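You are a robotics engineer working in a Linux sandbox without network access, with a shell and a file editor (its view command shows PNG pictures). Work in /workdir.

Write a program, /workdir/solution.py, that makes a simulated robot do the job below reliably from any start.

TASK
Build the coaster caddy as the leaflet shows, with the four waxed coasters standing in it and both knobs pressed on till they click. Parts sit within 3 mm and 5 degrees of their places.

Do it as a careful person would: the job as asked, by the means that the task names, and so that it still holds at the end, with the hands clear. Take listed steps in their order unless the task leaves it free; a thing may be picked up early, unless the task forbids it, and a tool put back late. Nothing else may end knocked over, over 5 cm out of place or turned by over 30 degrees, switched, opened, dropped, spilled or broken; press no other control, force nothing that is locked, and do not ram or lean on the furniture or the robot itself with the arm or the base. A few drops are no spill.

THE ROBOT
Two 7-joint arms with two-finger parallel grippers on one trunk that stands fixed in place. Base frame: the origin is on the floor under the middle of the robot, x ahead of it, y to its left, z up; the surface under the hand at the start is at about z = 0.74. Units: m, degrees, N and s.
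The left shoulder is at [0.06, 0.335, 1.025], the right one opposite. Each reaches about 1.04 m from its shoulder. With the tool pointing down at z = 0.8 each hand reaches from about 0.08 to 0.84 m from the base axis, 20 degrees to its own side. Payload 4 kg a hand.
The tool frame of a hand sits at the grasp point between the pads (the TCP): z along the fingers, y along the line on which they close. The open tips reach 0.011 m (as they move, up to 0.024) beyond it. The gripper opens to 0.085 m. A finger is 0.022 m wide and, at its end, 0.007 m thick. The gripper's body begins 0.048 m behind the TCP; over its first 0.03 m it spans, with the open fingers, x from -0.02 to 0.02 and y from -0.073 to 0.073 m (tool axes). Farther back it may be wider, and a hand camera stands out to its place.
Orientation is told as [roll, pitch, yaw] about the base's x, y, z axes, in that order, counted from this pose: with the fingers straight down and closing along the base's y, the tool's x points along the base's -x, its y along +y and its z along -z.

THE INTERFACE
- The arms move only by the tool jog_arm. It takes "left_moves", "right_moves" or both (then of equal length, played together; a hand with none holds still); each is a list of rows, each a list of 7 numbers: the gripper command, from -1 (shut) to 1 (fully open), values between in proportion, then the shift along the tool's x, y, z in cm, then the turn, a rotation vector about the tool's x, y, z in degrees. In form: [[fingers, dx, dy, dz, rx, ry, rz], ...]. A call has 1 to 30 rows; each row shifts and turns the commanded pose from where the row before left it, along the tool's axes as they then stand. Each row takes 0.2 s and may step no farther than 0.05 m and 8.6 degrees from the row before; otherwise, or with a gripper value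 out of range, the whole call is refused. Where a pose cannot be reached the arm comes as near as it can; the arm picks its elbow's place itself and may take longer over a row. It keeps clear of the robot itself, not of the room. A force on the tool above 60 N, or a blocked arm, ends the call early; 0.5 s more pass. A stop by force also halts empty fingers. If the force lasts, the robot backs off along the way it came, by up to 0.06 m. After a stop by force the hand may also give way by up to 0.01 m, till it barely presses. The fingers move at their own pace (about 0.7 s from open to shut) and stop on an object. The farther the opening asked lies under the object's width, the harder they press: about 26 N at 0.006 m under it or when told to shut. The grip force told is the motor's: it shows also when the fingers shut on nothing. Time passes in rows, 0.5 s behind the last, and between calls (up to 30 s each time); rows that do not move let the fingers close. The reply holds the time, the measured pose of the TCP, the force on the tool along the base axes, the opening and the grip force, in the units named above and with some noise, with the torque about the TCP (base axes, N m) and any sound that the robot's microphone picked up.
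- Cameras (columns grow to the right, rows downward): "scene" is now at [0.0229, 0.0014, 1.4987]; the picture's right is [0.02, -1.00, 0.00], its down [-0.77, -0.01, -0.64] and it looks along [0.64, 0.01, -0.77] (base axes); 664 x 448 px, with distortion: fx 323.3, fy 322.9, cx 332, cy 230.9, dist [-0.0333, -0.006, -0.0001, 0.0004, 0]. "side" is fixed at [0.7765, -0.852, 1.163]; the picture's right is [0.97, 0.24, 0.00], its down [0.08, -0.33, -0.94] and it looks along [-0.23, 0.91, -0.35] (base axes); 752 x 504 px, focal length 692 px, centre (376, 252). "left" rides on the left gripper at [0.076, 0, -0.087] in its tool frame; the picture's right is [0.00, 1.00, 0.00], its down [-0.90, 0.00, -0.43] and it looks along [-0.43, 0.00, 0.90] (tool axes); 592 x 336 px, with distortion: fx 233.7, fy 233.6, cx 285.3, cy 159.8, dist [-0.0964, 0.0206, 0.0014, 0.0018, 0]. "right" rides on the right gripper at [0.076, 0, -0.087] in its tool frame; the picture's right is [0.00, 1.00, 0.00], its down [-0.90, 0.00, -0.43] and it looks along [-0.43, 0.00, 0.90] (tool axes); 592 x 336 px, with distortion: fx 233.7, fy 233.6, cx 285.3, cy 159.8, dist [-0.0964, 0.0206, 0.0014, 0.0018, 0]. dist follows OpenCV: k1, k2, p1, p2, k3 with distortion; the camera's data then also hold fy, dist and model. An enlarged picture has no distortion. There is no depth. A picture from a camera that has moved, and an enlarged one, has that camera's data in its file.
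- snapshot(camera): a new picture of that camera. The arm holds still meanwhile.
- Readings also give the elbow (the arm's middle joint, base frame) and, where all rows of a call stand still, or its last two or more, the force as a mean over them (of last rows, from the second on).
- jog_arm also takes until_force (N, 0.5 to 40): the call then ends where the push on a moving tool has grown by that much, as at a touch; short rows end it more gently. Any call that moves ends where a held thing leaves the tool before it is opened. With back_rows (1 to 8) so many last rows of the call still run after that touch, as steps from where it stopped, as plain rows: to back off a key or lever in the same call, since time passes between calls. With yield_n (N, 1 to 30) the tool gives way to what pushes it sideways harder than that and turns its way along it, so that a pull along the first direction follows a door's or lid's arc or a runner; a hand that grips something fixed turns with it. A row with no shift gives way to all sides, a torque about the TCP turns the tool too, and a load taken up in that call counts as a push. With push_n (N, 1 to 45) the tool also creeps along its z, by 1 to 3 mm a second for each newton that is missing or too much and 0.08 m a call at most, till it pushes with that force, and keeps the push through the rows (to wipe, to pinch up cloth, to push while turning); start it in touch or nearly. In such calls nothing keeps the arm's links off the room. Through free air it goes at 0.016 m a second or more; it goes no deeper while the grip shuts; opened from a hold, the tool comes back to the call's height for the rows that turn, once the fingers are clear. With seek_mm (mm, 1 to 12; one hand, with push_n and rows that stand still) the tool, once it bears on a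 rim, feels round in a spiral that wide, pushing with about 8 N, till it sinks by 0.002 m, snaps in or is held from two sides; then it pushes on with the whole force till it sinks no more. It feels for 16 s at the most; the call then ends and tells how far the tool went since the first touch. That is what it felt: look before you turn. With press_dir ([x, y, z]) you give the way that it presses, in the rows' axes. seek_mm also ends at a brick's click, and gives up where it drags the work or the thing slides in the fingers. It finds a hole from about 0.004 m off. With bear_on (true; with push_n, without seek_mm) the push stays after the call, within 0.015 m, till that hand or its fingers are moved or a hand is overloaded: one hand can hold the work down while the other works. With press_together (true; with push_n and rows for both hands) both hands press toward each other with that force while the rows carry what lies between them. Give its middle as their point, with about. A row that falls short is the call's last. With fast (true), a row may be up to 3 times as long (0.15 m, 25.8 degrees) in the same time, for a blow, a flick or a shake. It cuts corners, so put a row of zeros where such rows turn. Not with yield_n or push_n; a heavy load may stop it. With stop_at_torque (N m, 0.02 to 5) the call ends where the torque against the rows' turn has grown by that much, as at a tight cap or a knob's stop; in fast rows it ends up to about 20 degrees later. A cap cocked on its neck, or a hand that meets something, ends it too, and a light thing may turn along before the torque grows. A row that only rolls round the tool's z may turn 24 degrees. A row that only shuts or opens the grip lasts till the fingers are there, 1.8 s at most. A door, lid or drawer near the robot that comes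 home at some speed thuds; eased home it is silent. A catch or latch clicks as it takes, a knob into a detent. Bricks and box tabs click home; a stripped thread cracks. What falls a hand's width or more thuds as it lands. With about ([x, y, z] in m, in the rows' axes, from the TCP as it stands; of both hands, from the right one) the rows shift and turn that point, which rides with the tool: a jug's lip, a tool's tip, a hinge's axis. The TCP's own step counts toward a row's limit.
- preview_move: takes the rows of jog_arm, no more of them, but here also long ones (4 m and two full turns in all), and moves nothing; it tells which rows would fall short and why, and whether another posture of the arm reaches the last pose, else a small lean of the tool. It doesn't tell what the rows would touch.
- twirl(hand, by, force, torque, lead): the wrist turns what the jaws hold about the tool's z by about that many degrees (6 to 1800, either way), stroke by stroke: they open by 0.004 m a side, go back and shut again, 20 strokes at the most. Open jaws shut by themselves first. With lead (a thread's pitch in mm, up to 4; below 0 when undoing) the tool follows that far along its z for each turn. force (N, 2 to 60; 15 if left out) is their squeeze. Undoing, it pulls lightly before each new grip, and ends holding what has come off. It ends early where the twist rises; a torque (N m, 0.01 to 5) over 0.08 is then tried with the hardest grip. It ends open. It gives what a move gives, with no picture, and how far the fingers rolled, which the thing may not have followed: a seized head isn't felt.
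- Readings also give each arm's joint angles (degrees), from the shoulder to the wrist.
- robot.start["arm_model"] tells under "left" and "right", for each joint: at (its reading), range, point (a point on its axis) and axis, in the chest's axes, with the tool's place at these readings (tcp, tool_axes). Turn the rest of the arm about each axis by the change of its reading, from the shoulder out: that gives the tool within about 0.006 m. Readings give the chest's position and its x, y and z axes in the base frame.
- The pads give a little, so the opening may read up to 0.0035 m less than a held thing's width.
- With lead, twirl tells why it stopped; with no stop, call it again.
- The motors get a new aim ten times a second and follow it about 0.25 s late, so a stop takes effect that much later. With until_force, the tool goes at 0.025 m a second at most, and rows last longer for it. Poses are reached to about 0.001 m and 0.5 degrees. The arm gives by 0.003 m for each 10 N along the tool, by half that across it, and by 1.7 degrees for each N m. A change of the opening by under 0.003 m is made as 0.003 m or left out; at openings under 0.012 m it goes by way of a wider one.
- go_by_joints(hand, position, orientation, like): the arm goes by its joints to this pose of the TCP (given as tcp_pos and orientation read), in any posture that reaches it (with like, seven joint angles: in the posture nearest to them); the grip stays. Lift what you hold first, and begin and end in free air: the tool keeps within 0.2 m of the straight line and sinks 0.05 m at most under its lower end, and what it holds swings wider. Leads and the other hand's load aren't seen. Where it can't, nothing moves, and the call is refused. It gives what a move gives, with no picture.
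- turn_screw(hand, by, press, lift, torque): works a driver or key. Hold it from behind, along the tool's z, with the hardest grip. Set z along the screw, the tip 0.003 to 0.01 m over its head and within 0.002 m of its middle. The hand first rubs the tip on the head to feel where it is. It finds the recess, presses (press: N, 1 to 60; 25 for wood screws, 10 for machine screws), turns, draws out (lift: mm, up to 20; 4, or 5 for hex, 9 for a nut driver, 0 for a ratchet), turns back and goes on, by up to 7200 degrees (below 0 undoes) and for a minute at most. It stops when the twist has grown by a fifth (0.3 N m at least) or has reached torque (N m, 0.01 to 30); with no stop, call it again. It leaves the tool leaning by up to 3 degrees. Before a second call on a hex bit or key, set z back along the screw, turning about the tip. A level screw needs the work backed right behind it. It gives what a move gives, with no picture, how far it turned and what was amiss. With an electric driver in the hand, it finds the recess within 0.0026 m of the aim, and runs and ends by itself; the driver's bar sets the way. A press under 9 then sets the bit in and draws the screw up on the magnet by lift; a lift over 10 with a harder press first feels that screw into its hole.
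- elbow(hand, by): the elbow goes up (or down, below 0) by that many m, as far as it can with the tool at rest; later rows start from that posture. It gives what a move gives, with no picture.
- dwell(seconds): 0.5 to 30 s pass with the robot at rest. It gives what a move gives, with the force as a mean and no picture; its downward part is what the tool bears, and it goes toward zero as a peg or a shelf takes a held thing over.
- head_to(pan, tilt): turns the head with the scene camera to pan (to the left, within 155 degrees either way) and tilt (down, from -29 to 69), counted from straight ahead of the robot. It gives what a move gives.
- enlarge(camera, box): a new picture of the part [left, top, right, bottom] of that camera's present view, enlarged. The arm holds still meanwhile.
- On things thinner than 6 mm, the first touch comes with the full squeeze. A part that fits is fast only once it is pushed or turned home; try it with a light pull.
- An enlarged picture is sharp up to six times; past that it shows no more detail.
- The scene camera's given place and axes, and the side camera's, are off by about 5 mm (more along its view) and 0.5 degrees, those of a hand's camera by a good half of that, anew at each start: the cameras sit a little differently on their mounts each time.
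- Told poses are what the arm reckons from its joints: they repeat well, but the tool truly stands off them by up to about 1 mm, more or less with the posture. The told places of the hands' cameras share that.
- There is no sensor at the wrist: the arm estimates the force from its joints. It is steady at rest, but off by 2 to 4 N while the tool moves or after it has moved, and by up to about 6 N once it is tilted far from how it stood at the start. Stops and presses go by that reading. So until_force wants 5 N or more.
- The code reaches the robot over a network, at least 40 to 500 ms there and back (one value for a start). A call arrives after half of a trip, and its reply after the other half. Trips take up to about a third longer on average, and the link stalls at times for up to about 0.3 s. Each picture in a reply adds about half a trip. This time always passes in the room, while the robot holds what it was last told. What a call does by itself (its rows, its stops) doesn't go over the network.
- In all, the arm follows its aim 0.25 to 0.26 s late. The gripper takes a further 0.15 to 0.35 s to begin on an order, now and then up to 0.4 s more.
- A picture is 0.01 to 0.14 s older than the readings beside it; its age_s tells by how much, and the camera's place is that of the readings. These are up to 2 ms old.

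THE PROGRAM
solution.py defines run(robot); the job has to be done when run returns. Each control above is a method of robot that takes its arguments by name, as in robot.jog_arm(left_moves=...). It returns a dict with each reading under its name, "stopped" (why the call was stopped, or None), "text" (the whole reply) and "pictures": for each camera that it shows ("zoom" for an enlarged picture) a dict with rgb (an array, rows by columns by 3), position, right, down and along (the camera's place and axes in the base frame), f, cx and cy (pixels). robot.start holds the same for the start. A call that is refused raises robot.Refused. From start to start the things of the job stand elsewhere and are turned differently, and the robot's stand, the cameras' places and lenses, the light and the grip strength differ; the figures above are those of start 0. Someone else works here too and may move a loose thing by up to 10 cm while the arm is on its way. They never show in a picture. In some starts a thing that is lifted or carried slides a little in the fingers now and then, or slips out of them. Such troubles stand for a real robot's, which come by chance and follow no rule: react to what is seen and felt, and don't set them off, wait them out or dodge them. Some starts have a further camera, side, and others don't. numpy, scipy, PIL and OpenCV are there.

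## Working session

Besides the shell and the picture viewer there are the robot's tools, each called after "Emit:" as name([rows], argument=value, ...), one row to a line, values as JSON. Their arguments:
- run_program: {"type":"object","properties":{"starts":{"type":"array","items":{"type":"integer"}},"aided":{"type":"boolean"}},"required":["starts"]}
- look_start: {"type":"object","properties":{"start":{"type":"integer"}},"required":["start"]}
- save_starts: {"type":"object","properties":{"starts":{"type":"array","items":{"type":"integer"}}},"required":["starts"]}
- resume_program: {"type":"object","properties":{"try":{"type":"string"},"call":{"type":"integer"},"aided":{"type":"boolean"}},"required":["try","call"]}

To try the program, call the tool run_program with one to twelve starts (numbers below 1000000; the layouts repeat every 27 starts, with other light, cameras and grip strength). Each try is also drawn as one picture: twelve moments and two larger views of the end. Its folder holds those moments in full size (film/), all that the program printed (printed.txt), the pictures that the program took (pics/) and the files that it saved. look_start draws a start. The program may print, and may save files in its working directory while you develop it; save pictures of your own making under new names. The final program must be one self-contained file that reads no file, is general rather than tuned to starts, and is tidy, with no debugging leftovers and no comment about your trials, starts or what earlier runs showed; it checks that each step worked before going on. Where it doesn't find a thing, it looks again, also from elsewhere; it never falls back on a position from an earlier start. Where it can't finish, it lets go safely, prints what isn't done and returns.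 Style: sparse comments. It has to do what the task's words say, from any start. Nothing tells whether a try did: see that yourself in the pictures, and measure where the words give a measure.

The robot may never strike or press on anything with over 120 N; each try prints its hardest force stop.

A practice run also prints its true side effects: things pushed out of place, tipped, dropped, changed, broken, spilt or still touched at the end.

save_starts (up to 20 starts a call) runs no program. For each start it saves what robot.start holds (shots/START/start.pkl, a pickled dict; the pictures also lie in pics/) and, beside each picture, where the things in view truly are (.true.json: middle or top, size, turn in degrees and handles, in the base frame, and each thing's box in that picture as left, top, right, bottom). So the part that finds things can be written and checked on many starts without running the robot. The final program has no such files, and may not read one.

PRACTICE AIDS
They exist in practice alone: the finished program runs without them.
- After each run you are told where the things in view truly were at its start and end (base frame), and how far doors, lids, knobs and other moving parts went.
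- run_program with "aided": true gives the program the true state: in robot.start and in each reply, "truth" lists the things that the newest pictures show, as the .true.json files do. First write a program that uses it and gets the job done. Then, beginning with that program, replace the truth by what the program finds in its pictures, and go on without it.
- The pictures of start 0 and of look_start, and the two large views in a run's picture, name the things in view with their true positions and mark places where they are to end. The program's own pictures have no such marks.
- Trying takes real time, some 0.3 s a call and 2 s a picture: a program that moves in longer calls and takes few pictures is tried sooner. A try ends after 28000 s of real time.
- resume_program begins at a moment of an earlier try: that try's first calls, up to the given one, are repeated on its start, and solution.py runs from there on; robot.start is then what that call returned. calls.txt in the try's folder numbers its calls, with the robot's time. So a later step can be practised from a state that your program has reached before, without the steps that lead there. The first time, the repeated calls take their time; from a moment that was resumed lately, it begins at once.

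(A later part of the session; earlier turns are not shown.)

```bash
cd /workdir && cat dev/p1_geom.py dev/p2_vision.py
```

```text
"""Builds the coaster caddy: end pieces, rails, coasters, handle bar, knobs.

Parts are found by fitting their edges to pictures. Lengths are in m and angles in
degrees; only the drawings of the kit and of the hand are in mm.
"""
from dataclasses import dataclass, field, replace
from functools import cached_property, lru_cache, partial
from itertools import product

import cv2
import numpy as np
from scipy import ndimage, sparse
from scipy.spatial import ConvexHull
from scipy.spatial.transform import Rotation

MM = 1e-3
TABLE = 0.74
DOWN = np.diag([-1.0, 1.0, -1.0, 1.0])
UP = np.array([0.0, 0.0, 1.0])


class Trouble(Exception):
    """A step didn't work."""


# ---------------------------------------------------------------- poses

def pose(p=(0, 0, 0), yaw=0.0, pitch=0.0, roll=0.0):
    T = np.eye(4)
    T[:3, :3] = Rotation.from_euler("xyz", [roll, pitch, yaw], degrees=True).as_matrix()
    T[:3, 3] = p
    return T


def twist(v):
    """The pose for a shift (m) and a rotation vector (radians)."""
    T = np.eye(4)
    T[:3, :3] = Rotation.from_rotvec(v[3:]).as_matrix()
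    T[:3, 3] = v[:3]
    return T


def untwist(T):
    return np.r_[T[:3, 3], Rotation.from_matrix(T[:3, :3]).as_rotvec()]


def inverse(T):
    return np.linalg.inv(T)


def apply(T, points):
    return np.asarray(points, float) @ T[:3, :3].T + T[:3, 3]


def shifted(T, by):
    T = T.copy()
    T[:3, 3] += by
    return T


def raised(T, by):
    return shifted(T, by * UP)


def turning(a, b):
    """The least turn that takes one direction to another."""
    axis = np.cross(a, b)
    return twist(np.r_[0, 0, 0, unit(axis) * np.arctan2(norm(axis), np.dot(a, b))])


def heading(T):
    return np.degrees(np.arctan2(-T[0, 1], T[1, 1]))


def wrap(angle):
    return (angle + 180) % 360 - 180


def norm(v):
    return np.linalg.norm(v, axis=-1)


def unit(v):
    return v / np.maximum(norm(v), 1e-12)[..., None]


def gap(A, B):
    """Distance and angle between two poses."""
    v = untwist(inverse(A) @ B)
    return norm(v[:3]), np.degrees(norm(v[3:]))


# ---------------------------------------------------------------- shapes

EDGE = np.dtype([("at", float, 3), ("along", float, 3), ("n1", float, 3), ("n2", float, 3),
                 ("bevel", float), ("smooth", bool), ("share", float)])


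class Solid:
    """A convex body: its planes, and points along its edges."""

    def __init__(self, planes, wire):
        self.planes, self.wire = planes, wire
        self.centre = (wire.min(0) + wire.max(0)) / 2
        self.radius = norm(wire - self.centre).max()

    @classmethod
    def around(cls, corners):
        points = np.asarray(corners, float) * MM
        hull = ConvexHull(points)
        wire = [points[hull.vertices]]
        for a, b, _, _ in hull_edges(hull):
            wire.append(np.linspace(a, b, int(norm(b - a) / 0.006) + 2)[1:-1])
        return cls(np.unique(hull.equations.round(7), axis=0), np.vstack(wire))

    def moved(self, T):
        normals = self.planes[:, :3] @ T[:3, :3].T
        return Solid(np.c_[normals, self.planes[:, 3] - normals @ T[:3, 3]], apply(T, self.wire))

    def distance(self, points):
        return (points @ self.planes[:, :3].T + self.planes[:, 3]).max(1)

    def hides(self, points, eye):
        near = points @ self.planes[:, :3].T + self.planes[:, 3]
        far = self.planes[:, :3] @ eye + self.planes[:, 3]
        with np.errstate(divide="ignore", invalid="ignore"):
            cross = near / (near - far)
        enter = np.where(near > 0, np.where(far < 0, cross, 2.0), 0.0).max(1)
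        leave = np.where((near <= 0) & (far > 0), cross, 1.0).min(1)
        return enter < leave


def hull_edges(hull):
    for i, face in enumerate(hull.simplices):
        for k, j in enumerate(hull.neighbors[i]):
            n1, n2 = hull.equations[i, :3], hull.equations[j, :3]
            if j > i and n1 @ n2 < 0.99999:
                a, b = hull.points[np.delete(face, k)]
                yield a, b, n1, n2


def edge(a, b, n1, n2, bevel=0.0, smooth=False):
    length = norm(b - a)
    count = max(1, int(length / 0.004))
    marks = np.zeros(count, EDGE)
    marks["at"] = a + np.outer((np.arange(count) + 0.5) / count, b - a)
    marks["along"], marks["n1"], marks["n2"] = (b - a) / length, n1, n2
    marks["bevel"], marks["smooth"] = bevel * MM, smooth
    marks["share"] = min(1.0, length / 0.004) / np.sqrt(count)
    return marks


class Shape:
    """Solids, which hide and obstruct, and marks along the edges that show in pictures."""

    def __init__(self, solids=(), marks=()):
        self.solids = list(solids)
        self.marks = np.concatenate([np.zeros(0, EDGE), *marks])

    def __add__(self, other):
        return Shape(self.solids + other.solids, [self.marks, other.marks])

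    def moved(self, T):
        marks = self.marks.copy()
        marks["at"] = apply(T, marks["at"])
        for name in ("along", "n1", "n2"):
            marks[name] = marks[name] @ T[:3, :3].T
        return Shape([s.moved(T) for s in self.solids], [marks])

    def points(self):
        return np.vstack([s.wire for s in self.solids])

    def distance(self, points):
        return np.min([s.distance(points) for s in self.solids], 0)

    def middle(self):
        return (self.points().min(0) + self.points().max(0)) / 2

    def reach(self):
        return norm(self.points() - self.middle()).max()

    def apart(self, A, B):
        """The farthest that one of its points moves between two poses."""
        return norm(apply(A, self.points()) - apply(B, self.points())).max()


def lift_outline(outline, level, axis):
    return np.insert(np.asarray(outline, float), axis, level, axis=1)


def slab(outline, lo, hi, axis=2):
    corners = np.vstack([lift_outline(outline, lo, axis), lift_outline(outline, hi, axis)])
    return Shape([Solid.around(corners)])


def rims(outline, lo, hi, axis=2, bevel=0.6, hole=False):
    """The edges of an anticlockwise outline drawn out from lo to hi, or the mouth of a hole."""
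    flat = np.asarray(outline, float)
    run = unit(np.roll(flat, -1, 0) - flat)
    out = lift_outline(run[:, ::-1] * [1, -1], 0, axis) * (-1 if hole else 1)
    low, high = (lift_outline(flat, level, axis) * MM for level in (lo, hi))
    cap, marks = np.eye(3)[axis], []
    for i in range(len(flat)):
        marks.append(edge(high[i], high[(i + 1) % len(flat)], cap, out[i], bevel))
        if hole:
            continue
        marks.append(edge(low[i], low[(i + 1) % len(flat)], -cap, out[i], bevel))
        if run[i - 1, 0] * run[i, 1] > run[i - 1, 1] * run[i, 0]:
            marks.append(edge(low[i], high[i], out[i - 1], out[i], smooth=out[i - 1] @ out[i] > 0.8))
    return Shape(marks=marks)


def prism(outline, lo, hi, axis=2, bevel=0.6):
    return slab(outline, lo, hi, axis) + rims(outline, lo, hi, axis, bevel)


def rectangle(x0, x1, y0, y1):
    return [(x0, y0), (x1, y0), (x1, y1), (x0, y1)]


def circle(radius, x=0.0, sides=16):
    turn = np.arange(sides) * 2 * np.pi / sides
    return np.c_[x + radius * np.cos(turn), radius * np.sin(turn)]


def rounded(half_x, half_y, radius):
    return [(sx * (half_x - radius) + radius * np.cos(a), sy * (half_y - radius) + radius * np.sin(a))
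            for k, (sx, sy) in enumerate([(1, 1), (-1, 1), (-1, -1), (1, -1)])
            for a in np.radians(90 * k + np.array([0, 30, 60, 90]))]


def mirrored(half):
    return half + [(-x, z) for x, z in reversed(half)]


def lathe(profile):
    corners = np.vstack([lift_outline(circle(r), z, 2) for r, z in profile])
    marks = [edge(*e, smooth=True) for e in hull_edges(ConvexHull(corners * MM))]
    return Shape([Solid.around(corners)], marks)


def column(place, radius, top):
    return slab(circle(radius / MM), 0, top / MM).moved(pose((*place[:2], 0)))


def total(shapes):
    return sum(shapes, Shape())


def clearance(one, other, limit=0.03):
    """The least distance between two shapes, told only up to the limit."""
    if not one.solids or not other.solids:
        return limit
    centres = [np.array([s.centre for s in shape.solids]) for shape in (one, other)]
    radii = [np.array([s.radius for s in shape.solids]) for shape in (one, other)]
    bound = norm(centres[0][:, None] - centres[1]) - radii[0][:, None] - radii[1]
    for i, j in zip(*np.nonzero(bound < limit)):
        a, b = one.solids[i], other.solids[j]
        if b.distance(a.centre[None])[0] - a.radius < limit:
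            limit = min(limit, a.distance(b.wire).min(), b.distance(a.wire).min())
    return limit


# ---------------------------------------------------------------- the kit
# Each part has x along its length, y through its gripped width and z up.

def draw_base():
    pockets = [rectangle(x - 8, x + 8, -48.1, 48.1) for x in (-39, -13, 13, 39)]
    pockets += [rectangle(x - 6.4, x + 6.4, -25.4, 25.4) for x in (-66, 66)]
    return prism(rounded(86, 68, 5), -20, 0) + total(rims(p, 0, 0, bevel=1.1, hole=True) for p in pockets)


def draw_end():
    side = [(25, -13.5), (25, 0), (67, 0), (67, 36), (60.5, 36), (60.5, 24), (49.5, 24), (49.5, 36),
            (43.5, 42), (15, 112), (15, 132)]
    pieces = [rectangle(-25, 25, -13.5, 0), rectangle(-67, 67, 0, 24), rectangle(60.5, 67, 24, 36),
              rectangle(-67, -60.5, 24, 36), mirrored(side[6:9]), mirrored(side[8:10]), mirrored(side[9:])]
    peg = lathe([(4.5, 132), (4.5, 153), (3.5, 154)])
    return total(slab(p, -6, 6, 1) for p in pieces) + rims(mirrored(side), -6, 6, 1) + peg


def draw_rail():
    side = [(59.5, 0), (59.5, 8), (72.5, 8), (72.5, 0), (84, 0), (84, 22)]
    return slab(rectangle(-84, 84, 0, 22), -5, 5, 1) + rims(mirrored(side), -5, 5, 1)


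def draw_coaster():
    wood = prism(rectangle(-47.5, 47.5, 0, 95), -7.5, 4.5, 1, 0.8)
    cork = prism(rectangle(-46.5, 46.5, 1, 94), 4.5, 7.5, 1, 0.0)
    shape = wood + cork
    return Shape(shape.solids, [shape.marks[abs(shape.marks["at"][:, 1] - 0.0045) > 1e-6]])


def draw_bar():
    holes = [rims(circle(5, x, 12), 12, 12, bevel=0.8, hole=True) for x in (-66, 66)]
    return prism(rounded(82, 13, 8), 0, 12) + total(holes)


SHAPES = {"base": draw_base(), "end piece": draw_end(), "rail": draw_rail(), "coaster": draw_coaster(),
          "handle bar": draw_bar(), "knob": lathe([(10, 0), (10, 16), (8, 20), (4, 22)]),
          "rack": prism(rounded(57, 89, 5), -20, 0), "stand": prism(rounded(57, 51, 5), -20, 0),
          "leaflet": prism([(0, 0), (193, 0), (134, 265)], -210, 210, 0, 0.0)}


@lru_cache(maxsize=None)
def draw_hand(opening):
    """The gripper, its camera and the wrist in the tool frame, at an opening in whole mm."""
    y = opening / 2
    z = np.sqrt(57 ** 2 - (y - 6.3) ** 2) - 57
    pivot = np.array([57 + opening * 0.12, -66 - opening * 0.2])
    outlines = [(11, rectangle(y, y + 6.5, z - 13.5, z + 24)),
                (7.5, [(y, z - 20), (y + 13, z - 20), (y + 13, z + 12), (y + 11, z + 17.5), (y, z + 17.5)]),
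                (13.5, [(y + 1, z - 17), (y + 15, z - 16), (y + 31, z - 22), (y + 28, z - 33), (y + 1, z - 30)]),
                (19.5, [(y + 1, z - 24), (y + 13, z - 24), (19, -84), (7, -84)]),
                (17, [(y + 20, z - 30), (y + 31, z - 24), pivot + (7, 0), pivot + (0, -7), (35, -82), (33, -60)])]
    parts = [slab(np.array(o, float) * [side, 1], -half, half, 0) for side in (1, -1) for half, o in outlines]
    camera = [(65, -93), (87, -83), (98, -106), (77, -116)]
    parts += [slab(mirrored([(19, -49), (42, -80), (38, -102)]), -17, 17, 0),
              slab(circle(39, sides=8), -160, -100), slab(circle(48, sides=8), -330, -160),
              slab(rectangle(-55, -30, -14, 14), -121, -83), slab(rectangle(20, 82, -46, 46), -185, -150),
              slab(camera, -14, 14, 1), slab([(38, -120), (75, -103), (77, -112), (38, -129)], -6, 6, 1)]
    return total(parts)


def hand_shape(opening):
    return draw_hand(int(round(opening / MM)))


def finger_shape(opening):
    return Shape(hand_shape(opening).solids[:10])


def draw_pads():
    """The edges of the fully open pads that the hand's camera sees best."""
    outline = [(-11, -26.5), (11, -26.5), (11, 8.5), (8.5, 11), (-8.5, 11), (-11, 8.5)]
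    pads = total(prism(outline, lo, lo + 5.2, 1, 0.0) for lo in (43.8, -49))
    rubber = total(prism(outline, lo, lo + 1.3, 1, 0.0) for lo in (42.5, -43.8))
    x, y, z = rubber.marks["at"].T / MM
    grey, dark = pads.marks["at"][:, 0] > 10.9 * MM, (abs(y) < 42.6) & (z > -14) & (x < 8.5)
    return Shape(pads.solids + rubber.solids, [pads.marks[grey], rubber.marks[dark]])


# ---------------------------------------------------------------- pictures

BENCH = np.array([(x, y, TABLE) for x in np.arange(0.16, 1.0, 0.007) for y in np.arange(-0.66, 0.46, 0.007)])
CELL = 0.004


def camera_pose(position, right, down, along):
    T = pose(position)
    T[:3, :3] = Rotation.from_matrix(np.transpose([right, down, along])).as_matrix()
    return T


class Picture:
    def __init__(self, data, T=None, hand=Shape()):
        self.data, self.hand = data, hand
        self.T = camera_pose(data["position"], data["right"], data["down"], data["along"]) if T is None else T
        self.focal = np.array([data["f"], data.get("fy") or data["f"]])
        self.middle = np.array([data["cx"], data["cy"]]) - 0.5
        self.lens = np.zeros(5) if data.get("dist") is None else np.asarray(data["dist"], float)
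        rgb = np.asarray(data["rgb"], np.float32)
        self.size = np.array(rgb.shape[1::-1])
        r, g, b = cv2.split(np.log(cv2.GaussianBlur(rgb, (0, 0), 0.7) + 8))
        self.tones = cv2.merge([g, 2.0 * (r - g), g - b])

    @property
    def eye(self):
        return self.T[:3, 3]

    def project(self, points):
        v = (points - self.eye) @ self.T[:3, :3]
        depth = np.maximum(v[..., 2], 1e-3)
        x, y = v[..., 0] / depth, v[..., 1] / depth
        k1, k2, p1, p2, k3 = self.lens
        r = np.minimum(x * x + y * y, 2.5)
        gain = 1 + r * (k1 + r * (k2 + r * k3))
        bent = [x * gain + 2 * p1 * x * y + p2 * (r + 2 * x * x), y * gain + p1 * (r + 2 * y * y) + 2 * p2 * x * y]
        return np.stack(bent, -1) * self.focal + self.middle

    def onto(self, pixels, height):
        """Where the rays through these pixels meet a level plane."""
        bent = ((np.asarray(pixels, float) - self.middle) / self.focal).reshape(-1, 1, 2)
        flat = cv2.undistortPoints(bent, np.eye(3), self.lens).reshape(-1, 2)
        rays = np.c_[flat, np.ones(len(flat))] @ self.T[:3, :3].T
        return self.eye + rays * ((height - self.eye[2]) / np.minimum(rays[:, 2:], -1e-3))

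    def inside(self, pixels, margin=3):
        return ((pixels >= margin) & (pixels <= self.size - 1 - margin)).all(-1)

    def pixel_size(self, point):
        return (point - self.eye) @ self.T[:3, 2] / self.focal[0]

    def hidden(self, points, screens):
        hidden = np.zeros(len(points), bool)
        for solid in self.hand.solids + screens.solids:
            hidden |= solid.hides(points, self.eye)
        return hidden

    def visible(self, shape, screens):
< truncated lines 401-433 >
...directions runs near each pixel."""
        gx, gy = (cv2.Sobel(self.tones, cv2.CV_32F, *d, scale=0.125) for d in ((1, 0), (0, 1)))
        xx, xy, yy = (gx * gx).sum(2), (gx * gy).sum(2), (gy * gy).sum(2)
        energy = xx + yy + 1e-9
        clear = energy / (energy + 0.035 ** 2)
        size = 2 * int(round(blur / 2)) + 1
        disc = cv2.getStructuringElement(cv2.MORPH_ELLIPSE, (size, size))
        layers = []
        for a in np.arange(8) * np.pi / 8:
            match = (xx * np.cos(a) ** 2 + 2 * xy * np.cos(a) * np.sin(a) + yy * np.sin(a) ** 2) / energy
            layers.append(cv2.GaussianBlur(cv2.dilate((clear * match ** 4).astype(np.float32), disc), (0, 0), blur / 2))
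        return np.array(layers)

    @cached_property
    def woods(self):
        """How much each pixel looks like pale wood or walnut, judged against the green bench."""
        pixels = self.project(BENCH)
        tones = sample(self.tones, pixels[None, self.inside(pixels)])[0]
        tones = tones[tones[:, 0] > np.percentile(tones[:, 0], 30)]
        bench = np.median(tones[tones[:, 1] <= np.percentile(tones[:, 1], 15)], 0)
        red, yellow = (self.tones[..., 1] - bench[1]) / 2, self.tones[..., 2] - bench[2]
        wood = ramp(red, 0.15, 0.25) * ramp(yellow, 0.0, 0.1) * ramp(red, 0.85, 0.7)
        return {"pale": wood * ramp(red - yellow, 0.22, 0.14) * ramp(yellow, 1.1, 0.9),
                "walnut": wood * ramp(red - yellow, 0.1, 0.18) * ramp(red, 0.28, 0.38)}

    def without(self, image, shape):
        image = image.copy()
        for solid in self.hand.solids + shape.solids:
            ahead = solid.wire[self.pixel_size(solid.wire) > 2e-5]
            if len(ahead) > 2:
                cv2.fillConvexPoly(image, cv2.convexHull(self.project(ahead).clip(-3000, 3000).astype(np.int32)), 0)
        return image


def ramp(values, zero, one):
    return np.clip((values - zero) / (one - zero), 0, 1).astype(np.float32)


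def sample(image, pixels):
    parts = np.array_split(pixels.astype(np.float32), len(pixels) // 30000 + 1)
    return np.concatenate([cv2.remap(image, p[..., 0], p[..., 1], cv2.INTER_LINEAR, borderMode=cv2.BORDER_REPLICATE) for p in parts])


# ---------------------------------------------------------------- fitting

def spread(x, y, z, roll, pitch, yaw):
    """Standard deviations of a pose along its own axes, from mm and degrees."""
    return np.maximum(np.r_[np.array([x, y, z]) * MM, np.radians([roll, pitch, yaw])], 1e-6)


@dataclass
class Guess:
    """A shape at a pose that a fit may change by about its spread."""
    shape: Shape
    T: np.ndarray
    spread: np.ndarray
    change: np.ndarray = field(default_factory=lambda: np.zeros(6))
    support: float = 0.0
    match: float = 0.0
    seen: int = 0
    score: float = 0.0

    def placed(self):
        return self.shape.moved(self.T)


def measure(picture, T, placed, screens, window):
    """For each visible mark: pixels per twist of T, then its edge's offset and strength, noise, window and share."""
    marks = picture.visible(placed, screens)
    if not len(marks):
        return np.zeros((0, 11))
    at, axes = marks["at"], T[:3, :3]
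    size = picture.pixel_size(at)
    width = np.maximum(window / size, 1.2)
    across, found, strength = picture.edges_near(marks, min(np.ceil(2 * np.median(width)), 40))
    best = np.arange(len(marks)), (np.sqrt(strength) * np.exp(-0.5 * (found / width[:, None]) ** 2)).argmax(1)
    here = picture.project(at)
    slopes = np.stack([((picture.project(at + d) - here) * across).sum(1) / 1e-4 for d in np.eye(3) * 1e-4], 1)
    return np.c_[slopes @ axes, np.cross(at - T[:3, 3], slopes) @ axes, found[best], strength[best],
                 np.hypot(0.25, 0.00025 / size), width, marks["share"]]


def fit(pictures, guess, screens=Shape(), reach=0.004):
    """Moves the guess till its edges lie on the pictures' edges."""
    prior = guess.spread ** -2.0
    for window in [reach * 0.55 ** k for k in range(9) if reach * 0.55 ** k > 0.001] + [0.001, 0.0008]:
        placed = guess.placed()
        table = np.vstack([measure(picture, guess.T, placed, screens, window) for picture in pictures])
        levers, (found, strength, noise, width, share) = table[:, :6], table[:, 6:].T
        clear = strength ** 2 / (strength ** 2 + 0.03 ** 2)
        move = np.zeros(6)
        for soft in (3.0, 2.0, 1.5, 1.5):
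            miss = (found - levers @ move) / (soft * np.maximum(noise, width / 3))
            weight = clear * share / noise ** 2 / (1 + miss ** 2) ** 2
            move = np.linalg.solve(levers.T @ (levers * weight[:, None]) + np.diag(prior),
                                   levers.T @ (weight * found) - prior * guess.change)
        guess.T, guess.change = guess.T @ twist(move), guess.change + move
    guess.seen = len(table)
    if guess.seen:
        guess.support = np.mean((strength > 0.02) & (abs(found) < 2.5 * noise))
        guess.match = np.average(clear * np.exp(-0.25 * (found / noise) ** 2), weights=share)
    return guess


def search(picture, shape, T, span, turn, screens=Shape(), step=0.002):
    """The shift in T's own x and y, and the turn about its z, that best lay the shape on edges."""
    layers = picture.edge_map(max(1.5, step / picture.pixel_size(T[:3, 3])))
    grid = np.arange(-int(span / step), int(span / step) + 1) * step
    shifts = np.array([(x, y, 0.0) for x in grid for y in grid if np.hypot(x, y) <= span]) @ T[:3, :3].T
    angle = np.degrees(1.5 * step / max(norm(shape.marks["at"][:, :2]).max(), step))
    best = (0.0, T)
    for yaw in np.arange(-int(turn / angle), int(turn / angle) + 1) * angle:
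        turned = T @ pose(yaw=yaw)
        marks = picture.visible(shape.moved(turned), screens)
        if len(marks) < 6:
            continue
        marks = marks[::1 + len(marks) // 160]
        across = picture.normals(marks)[2]
        layer = np.round(np.arctan2(across[:, 1], across[:, 0]) * 8 / np.pi).astype(int) % 8
        pixels = picture.project(marks["at"] + shifts[:, None]).round().astype(int)
        x, y = np.clip(pixels, 0, picture.size - 1).transpose(2, 0, 1)
        scores = (layers[layer, y, x] * picture.inside(pixels)) @ marks["share"] / marks["share"].sum()
        if scores.max() > best[0]:
            best = (scores.max(), shifted(turned, shifts[scores.argmax()]))
    return best


def probes(shape, off=0.013, level=True):
    """Points inside a shape, and a level ring or a whole shell round it."""
    corners = shape.points()
    cloud = np.random.default_rng(0).uniform(corners.min(0) - 0.02, corners.max(0) + 0.02, (6000, 3))
    core = cloud[shape.distance(cloud) < -0.002][:60]
    if level:
        cloud[:, 2] = core[:, 2].mean()
    return core, cloud[abs(shape.distance(cloud) - off) < 0.003][:40]


def likeness(picture, image, points, places):
    pixels = picture.project(points + places[:, None])
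    return (sample(image, pixels) * picture.inside(pixels, 0)).mean(1)


def detect(picture, shape, wood, rest, screens, body=None, turn=180):
    """The best fit of a shape that lies anywhere on the bench as rest shows, or None.

    The body is the part of the shape that is made of that wood. Its colour
    proposes poses, and the edges judge them.
    """
    image = picture.without(picture.woods[wood], screens)
    core, ring = probes((body or shape).moved(rest))
    places = BENCH - (0, 0, TABLE)
    pixels = picture.project(places + core.mean(0))
    near = sample(cv2.dilate(image, np.ones((9, 9))), pixels[None])[0]
    places = places[(near > 0.5) & picture.inside(pixels)]
    proposals = []
    for yaw in np.arange(0, turn, 6) if len(places) else []:
        R = pose(yaw=yaw)
        scores = likeness(picture, image, apply(R, core), places) - 0.6 * likeness(picture, image, apply(R, ring), places)
        proposals += [(scores[i], pose(places[i], yaw)) for i in np.argsort(-scores)[:40] if scores[i] > 0.3]
    best, tried = None, []
    for _, P in sorted(proposals, key=lambda proposal: -proposal[0]):
        if len(tried) < 5 and all(d > 0.02 or 20 < a < turn - 20 for d, a in (gap(P, Q) for Q in tried)):
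            tried.append(P)
            guess = refit(picture, shape, P @ rest, screens, 0.012, 8 if turn > 6 else 0)
            colour = likeness(picture, image, apply(guess.T @ inverse(rest), core), np.zeros((1, 3)))[0]
            guess.score = guess.support * colour
            if guess.seen > 8 and guess.score > (best.score if best else 0.4):
                best = guess
    return best


def refit(picture, shape, T, screens, span, turn):
    """Fits a shape that lies level, within this span and turn of T."""
    upright = pose(T[:3, 3])
    guess = Guess(shape.moved(inverse(upright) @ T), upright, spread(5, 5, 0.7, 0.2, 0.2, 2 if turn else 0))
    if span:
        guess.T = search(picture, guess.shape, upright, span, turn, screens)[1]
    fit([picture], guess, screens, 0.003)
    guess.shape, guess.T = shape, pose((*guess.T[:2, 3], T[2, 3]), heading(guess.T)) @ inverse(upright) @ T
    return guess


def shown(picture, shape, screens):
    """The share of a placed shape that nothing hides."""
    core = probes(shape)[0]
    return np.mean(picture.inside(picture.project(core), 10) & ~picture.hidden(core, screens))


def wood_share(picture, shape, wood, screens):
    core = probes(shape)[0]
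    core = core[picture.inside(picture.project(core)) & ~picture.hidden(core, screens)]
    return likeness(picture, picture.woods[wood], core, np.zeros((1, 3)))[0] if len(core) > 5 else 0.0


def follow_slide(picture, shape, P, tool_pose, screens):
    """The pose of a part that was last known at P between the pads, and may have slid down or turned there."""
    across = tool_pose[:3, 1]
    down = unit(across * across[2] - UP)
    pad = camera_pose(apply(tool_pose, (0, 0, 0.014)), np.cross(across, -down), across, -down)
    local = shape.moved(inverse(pad) @ P)
    local.marks["share"] *= np.where(abs(local.marks["along"][:, 1]) > 0.9, 2.0, 0.5)  # the ends tell the most
    turns = (0,) if len(shape.solids) == 1 and shape.solids[0].radius < 0.02 else (0, -3, 3, -6, 6, -9, 9, -13, 13)
    tries = []
    for z, pitch in product((0, -3.5, -7, -11, 3.5), turns):
        guess = Guess(local, pad @ pose((0, 0, z * MM), pitch=pitch), spread(1, 0.4, 3, 0.4, 2 * (len(turns) > 1), 0.3))
        fit([picture], guess, screens, 0.002)
        x, _, z, _, pitch, _ = untwist(inverse(pad) @ guess.T)
        moved = local.apart(guess.T, pad) > 0.003
        doubt = 0.03 + 0.01 * (x / MM) ** 2 + 0.004 * abs(np.degrees(pitch)) + 15 * max(z, 0)
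        tries.append((guess.match - moved * doubt, moved, guess))
    _, moved, best = max(tries, key=lambda tried: tried[0])
    if not moved:
        best = fit([picture], Guess(local, pad, spread(0, 0.4, 0, 0.3, 0, 0.3)), screens, 0.002)
    return best.T @ inverse(pad) @ P


def wood_volume(pictures, wood, corner, count, screens):
    """How surely each cell of a grid holds wood of this kind that isn't among the screens."""
    cells = corner + np.indices(count).reshape(3, -1).T * CELL
    masks = [cv2.morphologyEx(picture.woods[wood], cv2.MORPH_CLOSE, np.ones((7, 7))) for picture in pictures]
    read = lambda picture, image, points: likeness(picture, image, np.zeros((1, 3)), points)
    new = np.mean([read(p, p.without(mask, screens), cells) for p, mask in zip(pictures, masks)], 0)
    live = np.flatnonzero(new > 0.15)
    live = live[screens.distance(cells[live]) > -0.002]
    points, volume = cells[live], np.zeros(len(cells), np.float32)
    votes = [np.where(p.hidden(points, screens) | ~p.inside(p.project(points)), 0.7, read(p, mask, points))
             for p, mask in zip(pictures, masks)]
    volume[live] = np.min(votes, 0) * (0.6 + 0.4 * new[live])
    return volume.reshape(count)


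def propose(volume, corner, shape, rolls, pitches):
    """Different poses in which the shape best fills the volume."""
    middle = shape.middle()
    core, shell = (points - middle for points in probes(shape, 0.007, False))
    padded = np.pad(volume, 32)
    places = np.argwhere(ndimage.uniform_filter(volume, 2) > 0.4)
    places = places[np.random.default_rng(0).permutation(len(places))[:1500]]
    flat = np.ravel_multi_index((places + 32).T, padded.shape)
    strides = np.array(padded.strides) // padded.itemsize
    found = []
    for roll, pitch, yaw in product(rolls, pitches, range(0, 360, 10)) if len(places) else []:
        R = pose((0, 0, 0), yaw, pitch, roll)
        inner, outer = (padded.take(flat[:, None] + np.round(apply(R, points) / CELL).astype(int) @ strides).mean(1)
                        for points in (core, shell))
        best = (inner - 0.5 * outer).argmax()
        found.append((inner[best] - 0.5 * outer[best], shifted(R, corner + places[best] * CELL - apply(R, middle))))
    chosen = []
    for score, T in sorted(found, key=lambda pair: -pair[0])[:600]:
        if score > 0.15 and len(chosen) < 40 and all(a > 22 or d > 0.06 for d, a in (gap(T, Q) for Q in chosen)):
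            chosen.append(T)
    return chosen


def locate(pictures, shape, wood, spot, screens, rolls, pitches):
    """The best fit of a part that lies in any way near this spot, from pictures of several sides; or None."""
    corner = np.r_[spot[:2] - 0.2, TABLE + CELL / 2]
    volume = wood_volume(pictures, wood, corner, (100, 100, 52), screens)
    centre = pose(shape.middle())
    centred = shape.moved(inverse(centre))

    def tried(T, reach):
        guess = fit(pictures, Guess(centred, T, spread(8, 8, 8, 8, 8, 8)), screens, reach)
        core = (apply(guess.T, probes(centred)[0]) - corner) / CELL
        guess.score = guess.match * np.sqrt(ndimage.map_coordinates(volume, core.T, order=1).mean()) * (guess.seen > 15)
        return guess

    guesses = [tried(T @ centre, 0.008) for T in propose(volume, corner, shape, rolls, pitches)]
    flips = [pose(), pose(roll=180), pose(pitch=180), pose(yaw=180)]
    guesses += [tried(guess.T @ F, 0.004) for guess in sorted(guesses, key=lambda guess: -guess.score)[:4] for F in flips]
    best = max(guesses, key=lambda guess: guess.score, default=None)
    if best:
        best.shape, best.T = shape, best.T @ inverse(centre)
    return best


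def engraving(pictures, T, screens):
    """For the two faces of a coaster, how much of a pattern shows there; None for a hidden face."""
    grid = np.array([(x, 0, z) for x in range(-36, 37, 2) for z in range(12, 84, 2)]) * MM
    amounts = []
    for side in (-1, 1):
        face, best = apply(T, grid + (0, side * 0.0075, 0)), (0.25, None)
        for picture in pictures:
            pixels = picture.project(face)
            free = picture.inside(pixels) & ~picture.hidden(face, screens)
            view = free.mean() * unit(picture.eye - face.mean(0)) @ T[:3, 1] * side
            if view > best[0]:
                best = (view, np.ptp(np.percentile(sample(picture.tones, pixels[None, free])[0, :, 0], (10, 80))))
        amounts.append(best[1])
    return amounts
```

```bash
cd /workdir && sed -n 50,100p dev/p2_vision.py
```

```text
    def pixel_size(self, point):
        return (point - self.eye) @ self.T[:3, 2] / self.focal[0]

    def hidden(self, points, screens):
        hidden = np.zeros(len(points), bool)
        for solid in self.hand.solids + screens.solids:
            hidden |= solid.hides(points, self.eye)
        return hidden

    def visible(self, shape, screens):
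        """The marks of a placed shape that this camera sees, moved onto their bevels."""
        m = shape.marks
        view = self.eye - m["at"]
        f1, f2 = (m["n1"] * view).sum(1), (m["n2"] * view).sum(1)
        outline = f1 * f2 < 0
        keep = outline | ((f1 > 0) & (f2 > 0) & ~m["smooth"])
        keep &= self.inside(self.project(m["at"])) & (abs((unit(view) * m["along"]).sum(1)) < 0.97)
        m, f1, f2, outline = m[keep], f1[keep], f2[keep], outline[keep]
        blocked = self.hidden(m["at"] + (m["n1"] + m["n2"]) * 0.0004, screens + shape)
        back = np.where(outline, np.where((f1 > 0) == (f1 + f2 > 0), 1.0, 0.0), 0.5)[:, None]
        m["at"] -= m["bevel"][:, None] * (back * m["n1"] + (1 - back) * m["n2"])
        return m[~blocked]

    def normals(self, marks):
        """The marks' pixels, and the directions along and across their edges there."""
        pixels = self.project(marks["at"])
        along = (self.project(marks["at"] + marks["along"] * MM) - pixels)
        return pixels, along, unit(along)[:, ::-1] * [1, -1]

    def edges_near(self, marks, reach):
        """Offsets (pixels) and strengths of the tone changes across each mark."""
        pixels, along, across = self.normals(marks)
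        offsets = np.arange(-reach - 1.5, reach + 1.6, 0.5)
        line = pixels[:, None] + offsets[:, None] * across[:, None]
        tones = sum(sample(self.tones, line + k * along[:, None]) for k in (-1.0, -0.5, 0.0, 0.5, 1.0)) / 5
        slope = norm(tones[:, 2:] - tones[:, :-2])
        left, mid, right = slope[:, :-2], slope[:, 1:-1], slope[:, 2:]
        peak = (mid > left) & (mid >= right)
        exact = offsets[2:-2] + 0.25 * (left - right) / np.minimum(left - 2 * mid + right, -1e-9)
        return across, np.where(peak, exact, 0.0), np.where(peak, mid, 0.0)

    def edge_map(self, blur):
        """How clearly an edge of each of eight directions runs near each pixel."""
        gx, gy = (cv2.Sobel(self.tones, cv2.CV_32F, *d, scale=0.125) for d in ((1, 0), (0, 1)))
        xx, xy, yy = (gx * gx).sum(2), (gx * gy).sum(2), (gy * gy).sum(2)
        energy = xx + yy + 1e-9
        clear = energy / (energy + 0.035 ** 2)
        size = 2 * int(round(blur / 2)) + 1
        disc = cv2.getStructuringElement(cv2.MORPH_ELLIPSE, (size, size))
        layers = []
```

```bash
cd /workdir && cat dev/p3_arm.py
```

```text
# ---------------------------------------------------------------- the arms

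CAMERA = camera_pose((0.076, 0, -0.087), (0, 1, 0), (-0.903, 0, -0.43), (-0.43, 0, 0.903))
OPEN = 0.085
TIP = 0.024
UPPER_ARM, FOREARM = 0.421, 0.314
STRIDE = 0.01
SLACK = spread(0.7, 0.7, 0.7, 0.3, 0.3, 0.3)  # between the commanded and the reached pose


def tool(p, yaw, lean=0.0):
    """A tool pose; a lean above 0 tips the wrist toward the camera's side."""
    return pose(p, yaw, -lean) @ DOWN


def wrist(T):
    return T[:3, 3] - 0.31 * T[:3, 2]


def drawn_back(T, by):
    """The tool lifted so that the pads stay in their planes."""
    return shifted(T, by * unit(UP - T[:3, 1] * T[2, 1]))


def swing_and_yaw(T):
    swing = turning(-UP, T[:3, 2])
    return untwist(swing)[3:], heading(inverse(swing) @ T)


def line(A, B, step, turn=7.0):
    """The poses on the straight way from A to B, without A."""
    distance, angle = gap(A, B)
    count = int(max(1, np.ceil(distance / step), np.ceil(angle / turn)))
    v = untwist(inverse(A) @ B)
    return [A @ twist(v * k / count) for k in range(1, count + 1)]


def paced(poses, step):
    """The same way in even steps, without its first pose."""
    effort = np.cumsum([0.0] + [max(d / step, a / 7.0, 1e-6) for d, a in map(gap, poses, poses[1:])])
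    at = np.interp(np.linspace(0, effort[-1], int(effort[-1]) + 2)[1:], effort, np.arange(len(poses)))
    below = np.minimum(at.astype(int), len(poses) - 2)
    return [poses[i] @ twist(untwist(inverse(poses[i]) @ poses[i + 1]) * (s - i)) for i, s in zip(below, at)]


def rows_along(start, path, command):
    steps = [untwist(inverse(A) @ B) for A, B in zip([start] + path, path)]
    return [[command] + np.r_[v[:3] * 100, np.degrees(v[3:])].tolist() for v in steps]


class Relief:
    """A height map of obstacles round a level frame, each with its margin to the sides."""
    CELL, HALF, OVER = 0.002, 400, 0.018

    def __init__(self, frame, off_bench, *groups):
        self.frame, self.off_bench = frame, off_bench
        self.top = np.zeros((2 * self.HALF,) * 2, np.float32)
        for shape, margin in groups:
            top = np.zeros_like(self.top)
            for solid in shape.solids:
                inside = np.zeros(top.shape, np.uint8)
                cv2.fillConvexPoly(inside, cv2.convexHull(self.cells(solid.wire)[:, ::-1].astype(np.int32)), 1)
                i, j = np.nonzero(inside)
                under = apply(frame, np.c_[i - self.HALF, j - self.HALF, 0 * i] * self.CELL)[:, :2]
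                roof = solid.planes[solid.planes[:, 2] > 0.05]
                top[i, j] = np.maximum(top[i, j], (-(under @ roof[:, :2].T + roof[:, 3]) / roof[:, 2]).min(1))
            disc = cv2.getStructuringElement(cv2.MORPH_ELLIPSE, (2 * round(margin / self.CELL) + 1,) * 2)
            self.top = np.maximum(self.top, cv2.dilate(top, disc))

    def cells(self, points):
        return np.round(apply(inverse(self.frame), points)[..., :2] / self.CELL).astype(int) + self.HALF

    def levels(self, points, places):
        """How high these points must be lifted to pass over it, when shifted to each of a grid of places."""
        points = points[np.argsort(points[:, 2])]
        cells = self.cells(points + places[0, 0])
        skip = round(STRIDE / self.CELL)
        rows, columns = (skip * np.arange(n) for n in places.shape[:2])
        level = np.zeros(places.shape[:2])
        for n in np.unique(cells // (2, 2), axis=0, return_index=True)[1]:
            strip = self.top.take(cells[n, 0] + rows, 0, mode="clip").take(cells[n, 1] + columns, 1, mode="clip")
            level = np.maximum(level, strip - points[n, 2])
        return level + self.OVER


class Arm:
    def __init__(self, robot, side):
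        self.robot, self.side = robot, side
        self.sign = 1 if side == "left" else -1
        self.shoulder = np.array([0.06, 0.335 * self.sign, 1.025])
        self.rest = tool((0.13, 0.75 * self.sign, 1.08), 130 * self.sign)
        self.command = 1.0
        self.camera = CAMERA
        self.note(robot.start)
        self.aim = self.T

    def note(self, reply):
        roll, pitch, yaw = reply[self.side + "_orientation"]
        self.T = pose(reply[self.side + "_tcp_pos"], yaw, pitch, roll) @ DOWN
        self.width = reply[self.side + "_gripper_width"]
        self.force = np.array(reply[self.side + "_force"])
        self.joints = reply[self.side + "_joint angles"]
        self.reply = reply

    def azimuth(self, T):
        x, y, _ = wrist(T) - self.shoulder
        return np.degrees(np.arctan2(y, x))

    def winding(self, T, about=165):
        """The tool's yaw against the arm's own direction; the wrist turns through 0 to 360."""
        turn = self.sign * (swing_and_yaw(T)[1] - self.azimuth(T))
        return about + wrap(turn - about)

    def strain(self, T):
        """0 well within reach, 1 at its limit."""
        reach = wrist(T) - self.shoulder
        distance, turn = norm(reach), self.winding(T)
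        bend = np.arccos(np.clip((distance ** 2 + FOREARM ** 2 - UPPER_ARM ** 2) / (2 * distance * FOREARM), -1, 1))
        rise = np.arcsin(reach[2] / distance) - bend
        fold = np.degrees(np.arccos(np.r_[unit(reach[:2]) * np.cos(rise), np.sin(rise)] @ T[:3, 2]))
        return max(0.0, (distance - 0.67) / 0.055, (0.34 - distance) / 0.07, (10 - turn) / 28, (turn - 310) / 40, (fold - 98) / 16)

    def lifting_strain(self, T):
        return max(self.strain(T), self.strain(raised(T, 0.08)))

    def turns(self, A, B, shares, from_here, loaded=True):
        """Orientations between those of A and B, the way that the wrist can turn. A load stays upright."""
        turn_a = self.winding(A, 180 - self.joints[6]) if from_here else self.winding(A)
        yaws = self.azimuth(A) + self.sign * turn_a, self.azimuth(B) + self.sign * self.winding(B)
        turns = []
        for s in shares:
            yaw = yaws[0] + s * (yaws[1] - yaws[0])
            a, b = (apply(pose(yaw=loaded * (yaw - own)), swing_and_yaw(T)[0]) for T, own in zip((A, B), yaws))
            turns.append(twist(np.r_[0, 0, 0, a + s * (b - a)]) @ tool((0, 0, 0), yaw))
        return turns

    def sweep(self, A, B):
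        """The poses from A to B, round the shoulder."""
        ends = np.array([A[:3, 3], B[:3, 3]]) - self.shoulder
        shares = np.linspace(0, 1, 25)
        places = ends[0] + np.outer(shares, ends[1] - ends[0])
        places[:, :2] = unit(places[:, :2]) * np.maximum(norm(places[:, :2]), min(0.32, *norm(ends[:, :2])))[:, None]
        turns = self.turns(A, B, shares, True, False)
        return paced([shifted(R, p + self.shoulder) for R, p in zip(turns, places)], 0.035)

    def lowest_way(self, A, B, hand, load, relief, from_here):
        """The way from A to over B that keeps a load low over a relief, and over the bench.

        Returns its poses, how many of them lead up to its last roomy place, and its cost.
        """
        fine = self.turns(A, B, np.linspace(0, 1, 9), from_here)
        turns = self.turns(A, B, np.linspace(0, 1, int(8 * gap(*fine[:2])[1] / 7) + 2), from_here)
        frame = pose((*B[:2, 3], 0), heading(relief.frame))
        start = apply(inverse(frame), A[:3, 3])[:2] / STRIDE
        first = np.floor(np.minimum(start, 0)).astype(int) - 22
        size = np.ceil(np.maximum(start, 0)).astype(int) + 23 - first
        places = apply(frame, np.pad((np.moveaxis(np.indices(size), 0, -1) + first) * STRIDE, ((0, 0), (0, 0), (0, 1))))
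        level = np.array([relief.levels(apply(R, (hand + load).points()), places) for R in turns])
        level[1:-1] = ndimage.maximum_filter(level, (1, 3, 3))[1:-1]
        roomy = ndimage.maximum_filter(level, (1, 3, 3))
        reach = np.array([norm(places + z[..., None] * UP + wrist(R) - self.shoulder) for R, z in zip(turns, level)])
        brink = np.array([relief.off_bench(places + apply(R, load.middle())) for R in turns]) + 0.06
        toll = 1 + ((level + roomy) / 2 - level.min()) / 0.03
        toll += (np.maximum(abs(reach - 0.51) - 0.15, 0) / 0.02) ** 2 + (np.maximum(brink, 0) / 0.02) ** 2
        index = np.arange(level.size).reshape(level.shape)
        links = []
        for move in product((0, 1), (-1, 0, 1), (-1, 0, 1)):
            here, there = (tuple(slice(max(m, 0), n + min(m, 0)) for m, n in zip(way, level.shape)) for way in (-np.array(move), move))
            cost = STRIDE * norm(np.array(move)) * (toll[here] + toll[there]) / 2 + abs(level[here] - level[there])
            links += [np.c_[cost.ravel(), index[there].ravel(), index[here].ravel()]] if any(move) else []
        cost, there, here = np.vstack(links).T
        graph = sparse.csr_matrix((cost, (there.astype(int), here.astype(int))), (level.size,) * 2)
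        left, onward = sparse.csgraph.dijkstra(graph, indices=index[(-1, *-first)], return_predecessors=True)
        i, j = np.floor(start).astype(int) - first
        nodes = [min(index[0, i:i + 2, j:j + 2].ravel(), key=lambda node: left[node] + level.flat[node])]
        while onward[nodes[-1]] >= 0:
            nodes.append(onward[nodes[-1]])
        k, i, j = np.unravel_index(nodes, level.shape)
        need = ndimage.maximum_filter1d(level[k, i, j], 3)
        need[0], need[-1] = max(need[0], A[2, 3]), max(need[-1], B[2, 3])
        count = np.arange(len(nodes))
        z = (need - 0.012 * abs(count[:, None] - count)).max(1)
        way = [shifted(turns[k[n]], places[i[n], j[n]] + z[n] * UP) for n in count]
        rise = line(A, raised(A, z[0] - A[2, 3]), 0.006)
        return rise + way, len(rise) + max(count[roomy[k, i, j] < z + 0.002], default=0) + 1, left[nodes[0]]

    def can_follow(self, path):
        path = path[::-(len(path) // 30 + 1)][::-1]
        try:
            reply = self.robot.preview_move(**{self.side + "_moves": rows_along(self.aim, path, self.command)})
        except self.robot.Refused:
            return False
        return "fall short" not in reply["text"]

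    def jog(self, path, **options):
        """One call. Its rows count from the commanded pose, which is followed here as aim."""
        self.note(self.robot.jog_arm(**{self.side + "_moves": rows_along(self.aim, path, self.command)}, **options))
        lag = untwist(inverse(self.T) @ path[-1])
        if "row's line" in self.reply["text"]:
            way = [T for A, B in zip([self.aim] + path, path) for T in line(A, B, 0.0003)]
            self.aim = min(way, key=lambda T: norm(T[:3, 3] - self.T[:3, 3]))
        elif self.reply["stopped"] or norm(lag[:3]) > 0.004:
            self.aim = self.T
        elif "until_force" in options or gap(self.aim, path[-1])[0] < 0.001:
            self.aim = path[-1]
        else:
            self.aim = self.T @ twist(np.clip(0.7 * lag, -SLACK, SLACK))
        return self.reply["stopped"]

    def follow(self, path, **options):
        """Goes through these poses; returns why it stopped early, or None."""
        for first in range(0, len(path), 27):
            chunk = path[first:first + 27]
            chunk = (line(self.aim, chunk[0], 0.048, 8.3) + chunk[1:])[:30]
            stopped = self.jog(chunk, **options)
            if stopped or "out of reach" in self.reply["text"]:
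                return stopped or "the pose is out of reach"
        return None

    def grip(self, opening):
        self.command = float(np.clip(2 * opening / OPEN - 1, -1, 1))
        self.jog([self.aim] * 2)

    def look(self):
        self.note(self.robot.dwell(seconds=0.5))
        data = self.robot.snapshot(camera=self.side)["pictures"][self.side]
        return Picture(data, self.T @ self.camera, finger_shape(self.width).moved(self.T))

    def calibrate(self, picture):
        """Finds how the camera sits on the hand, from the open pads."""
        pads = draw_pads().moved(inverse(CAMERA))
        tries = [Guess(pads, picture.T @ pose((0, 0, z)), spread(1.6, 1.6, 6, 0.17, 0.17, 0.17)) for z in (0, -0.006, 0.006)]
        best = max((fit([picture], guess, reach=0.005) for guess in tries), key=lambda guess: guess.support)
        self.camera = CAMERA @ inverse(best.T) @ picture.T
        return best.support
```

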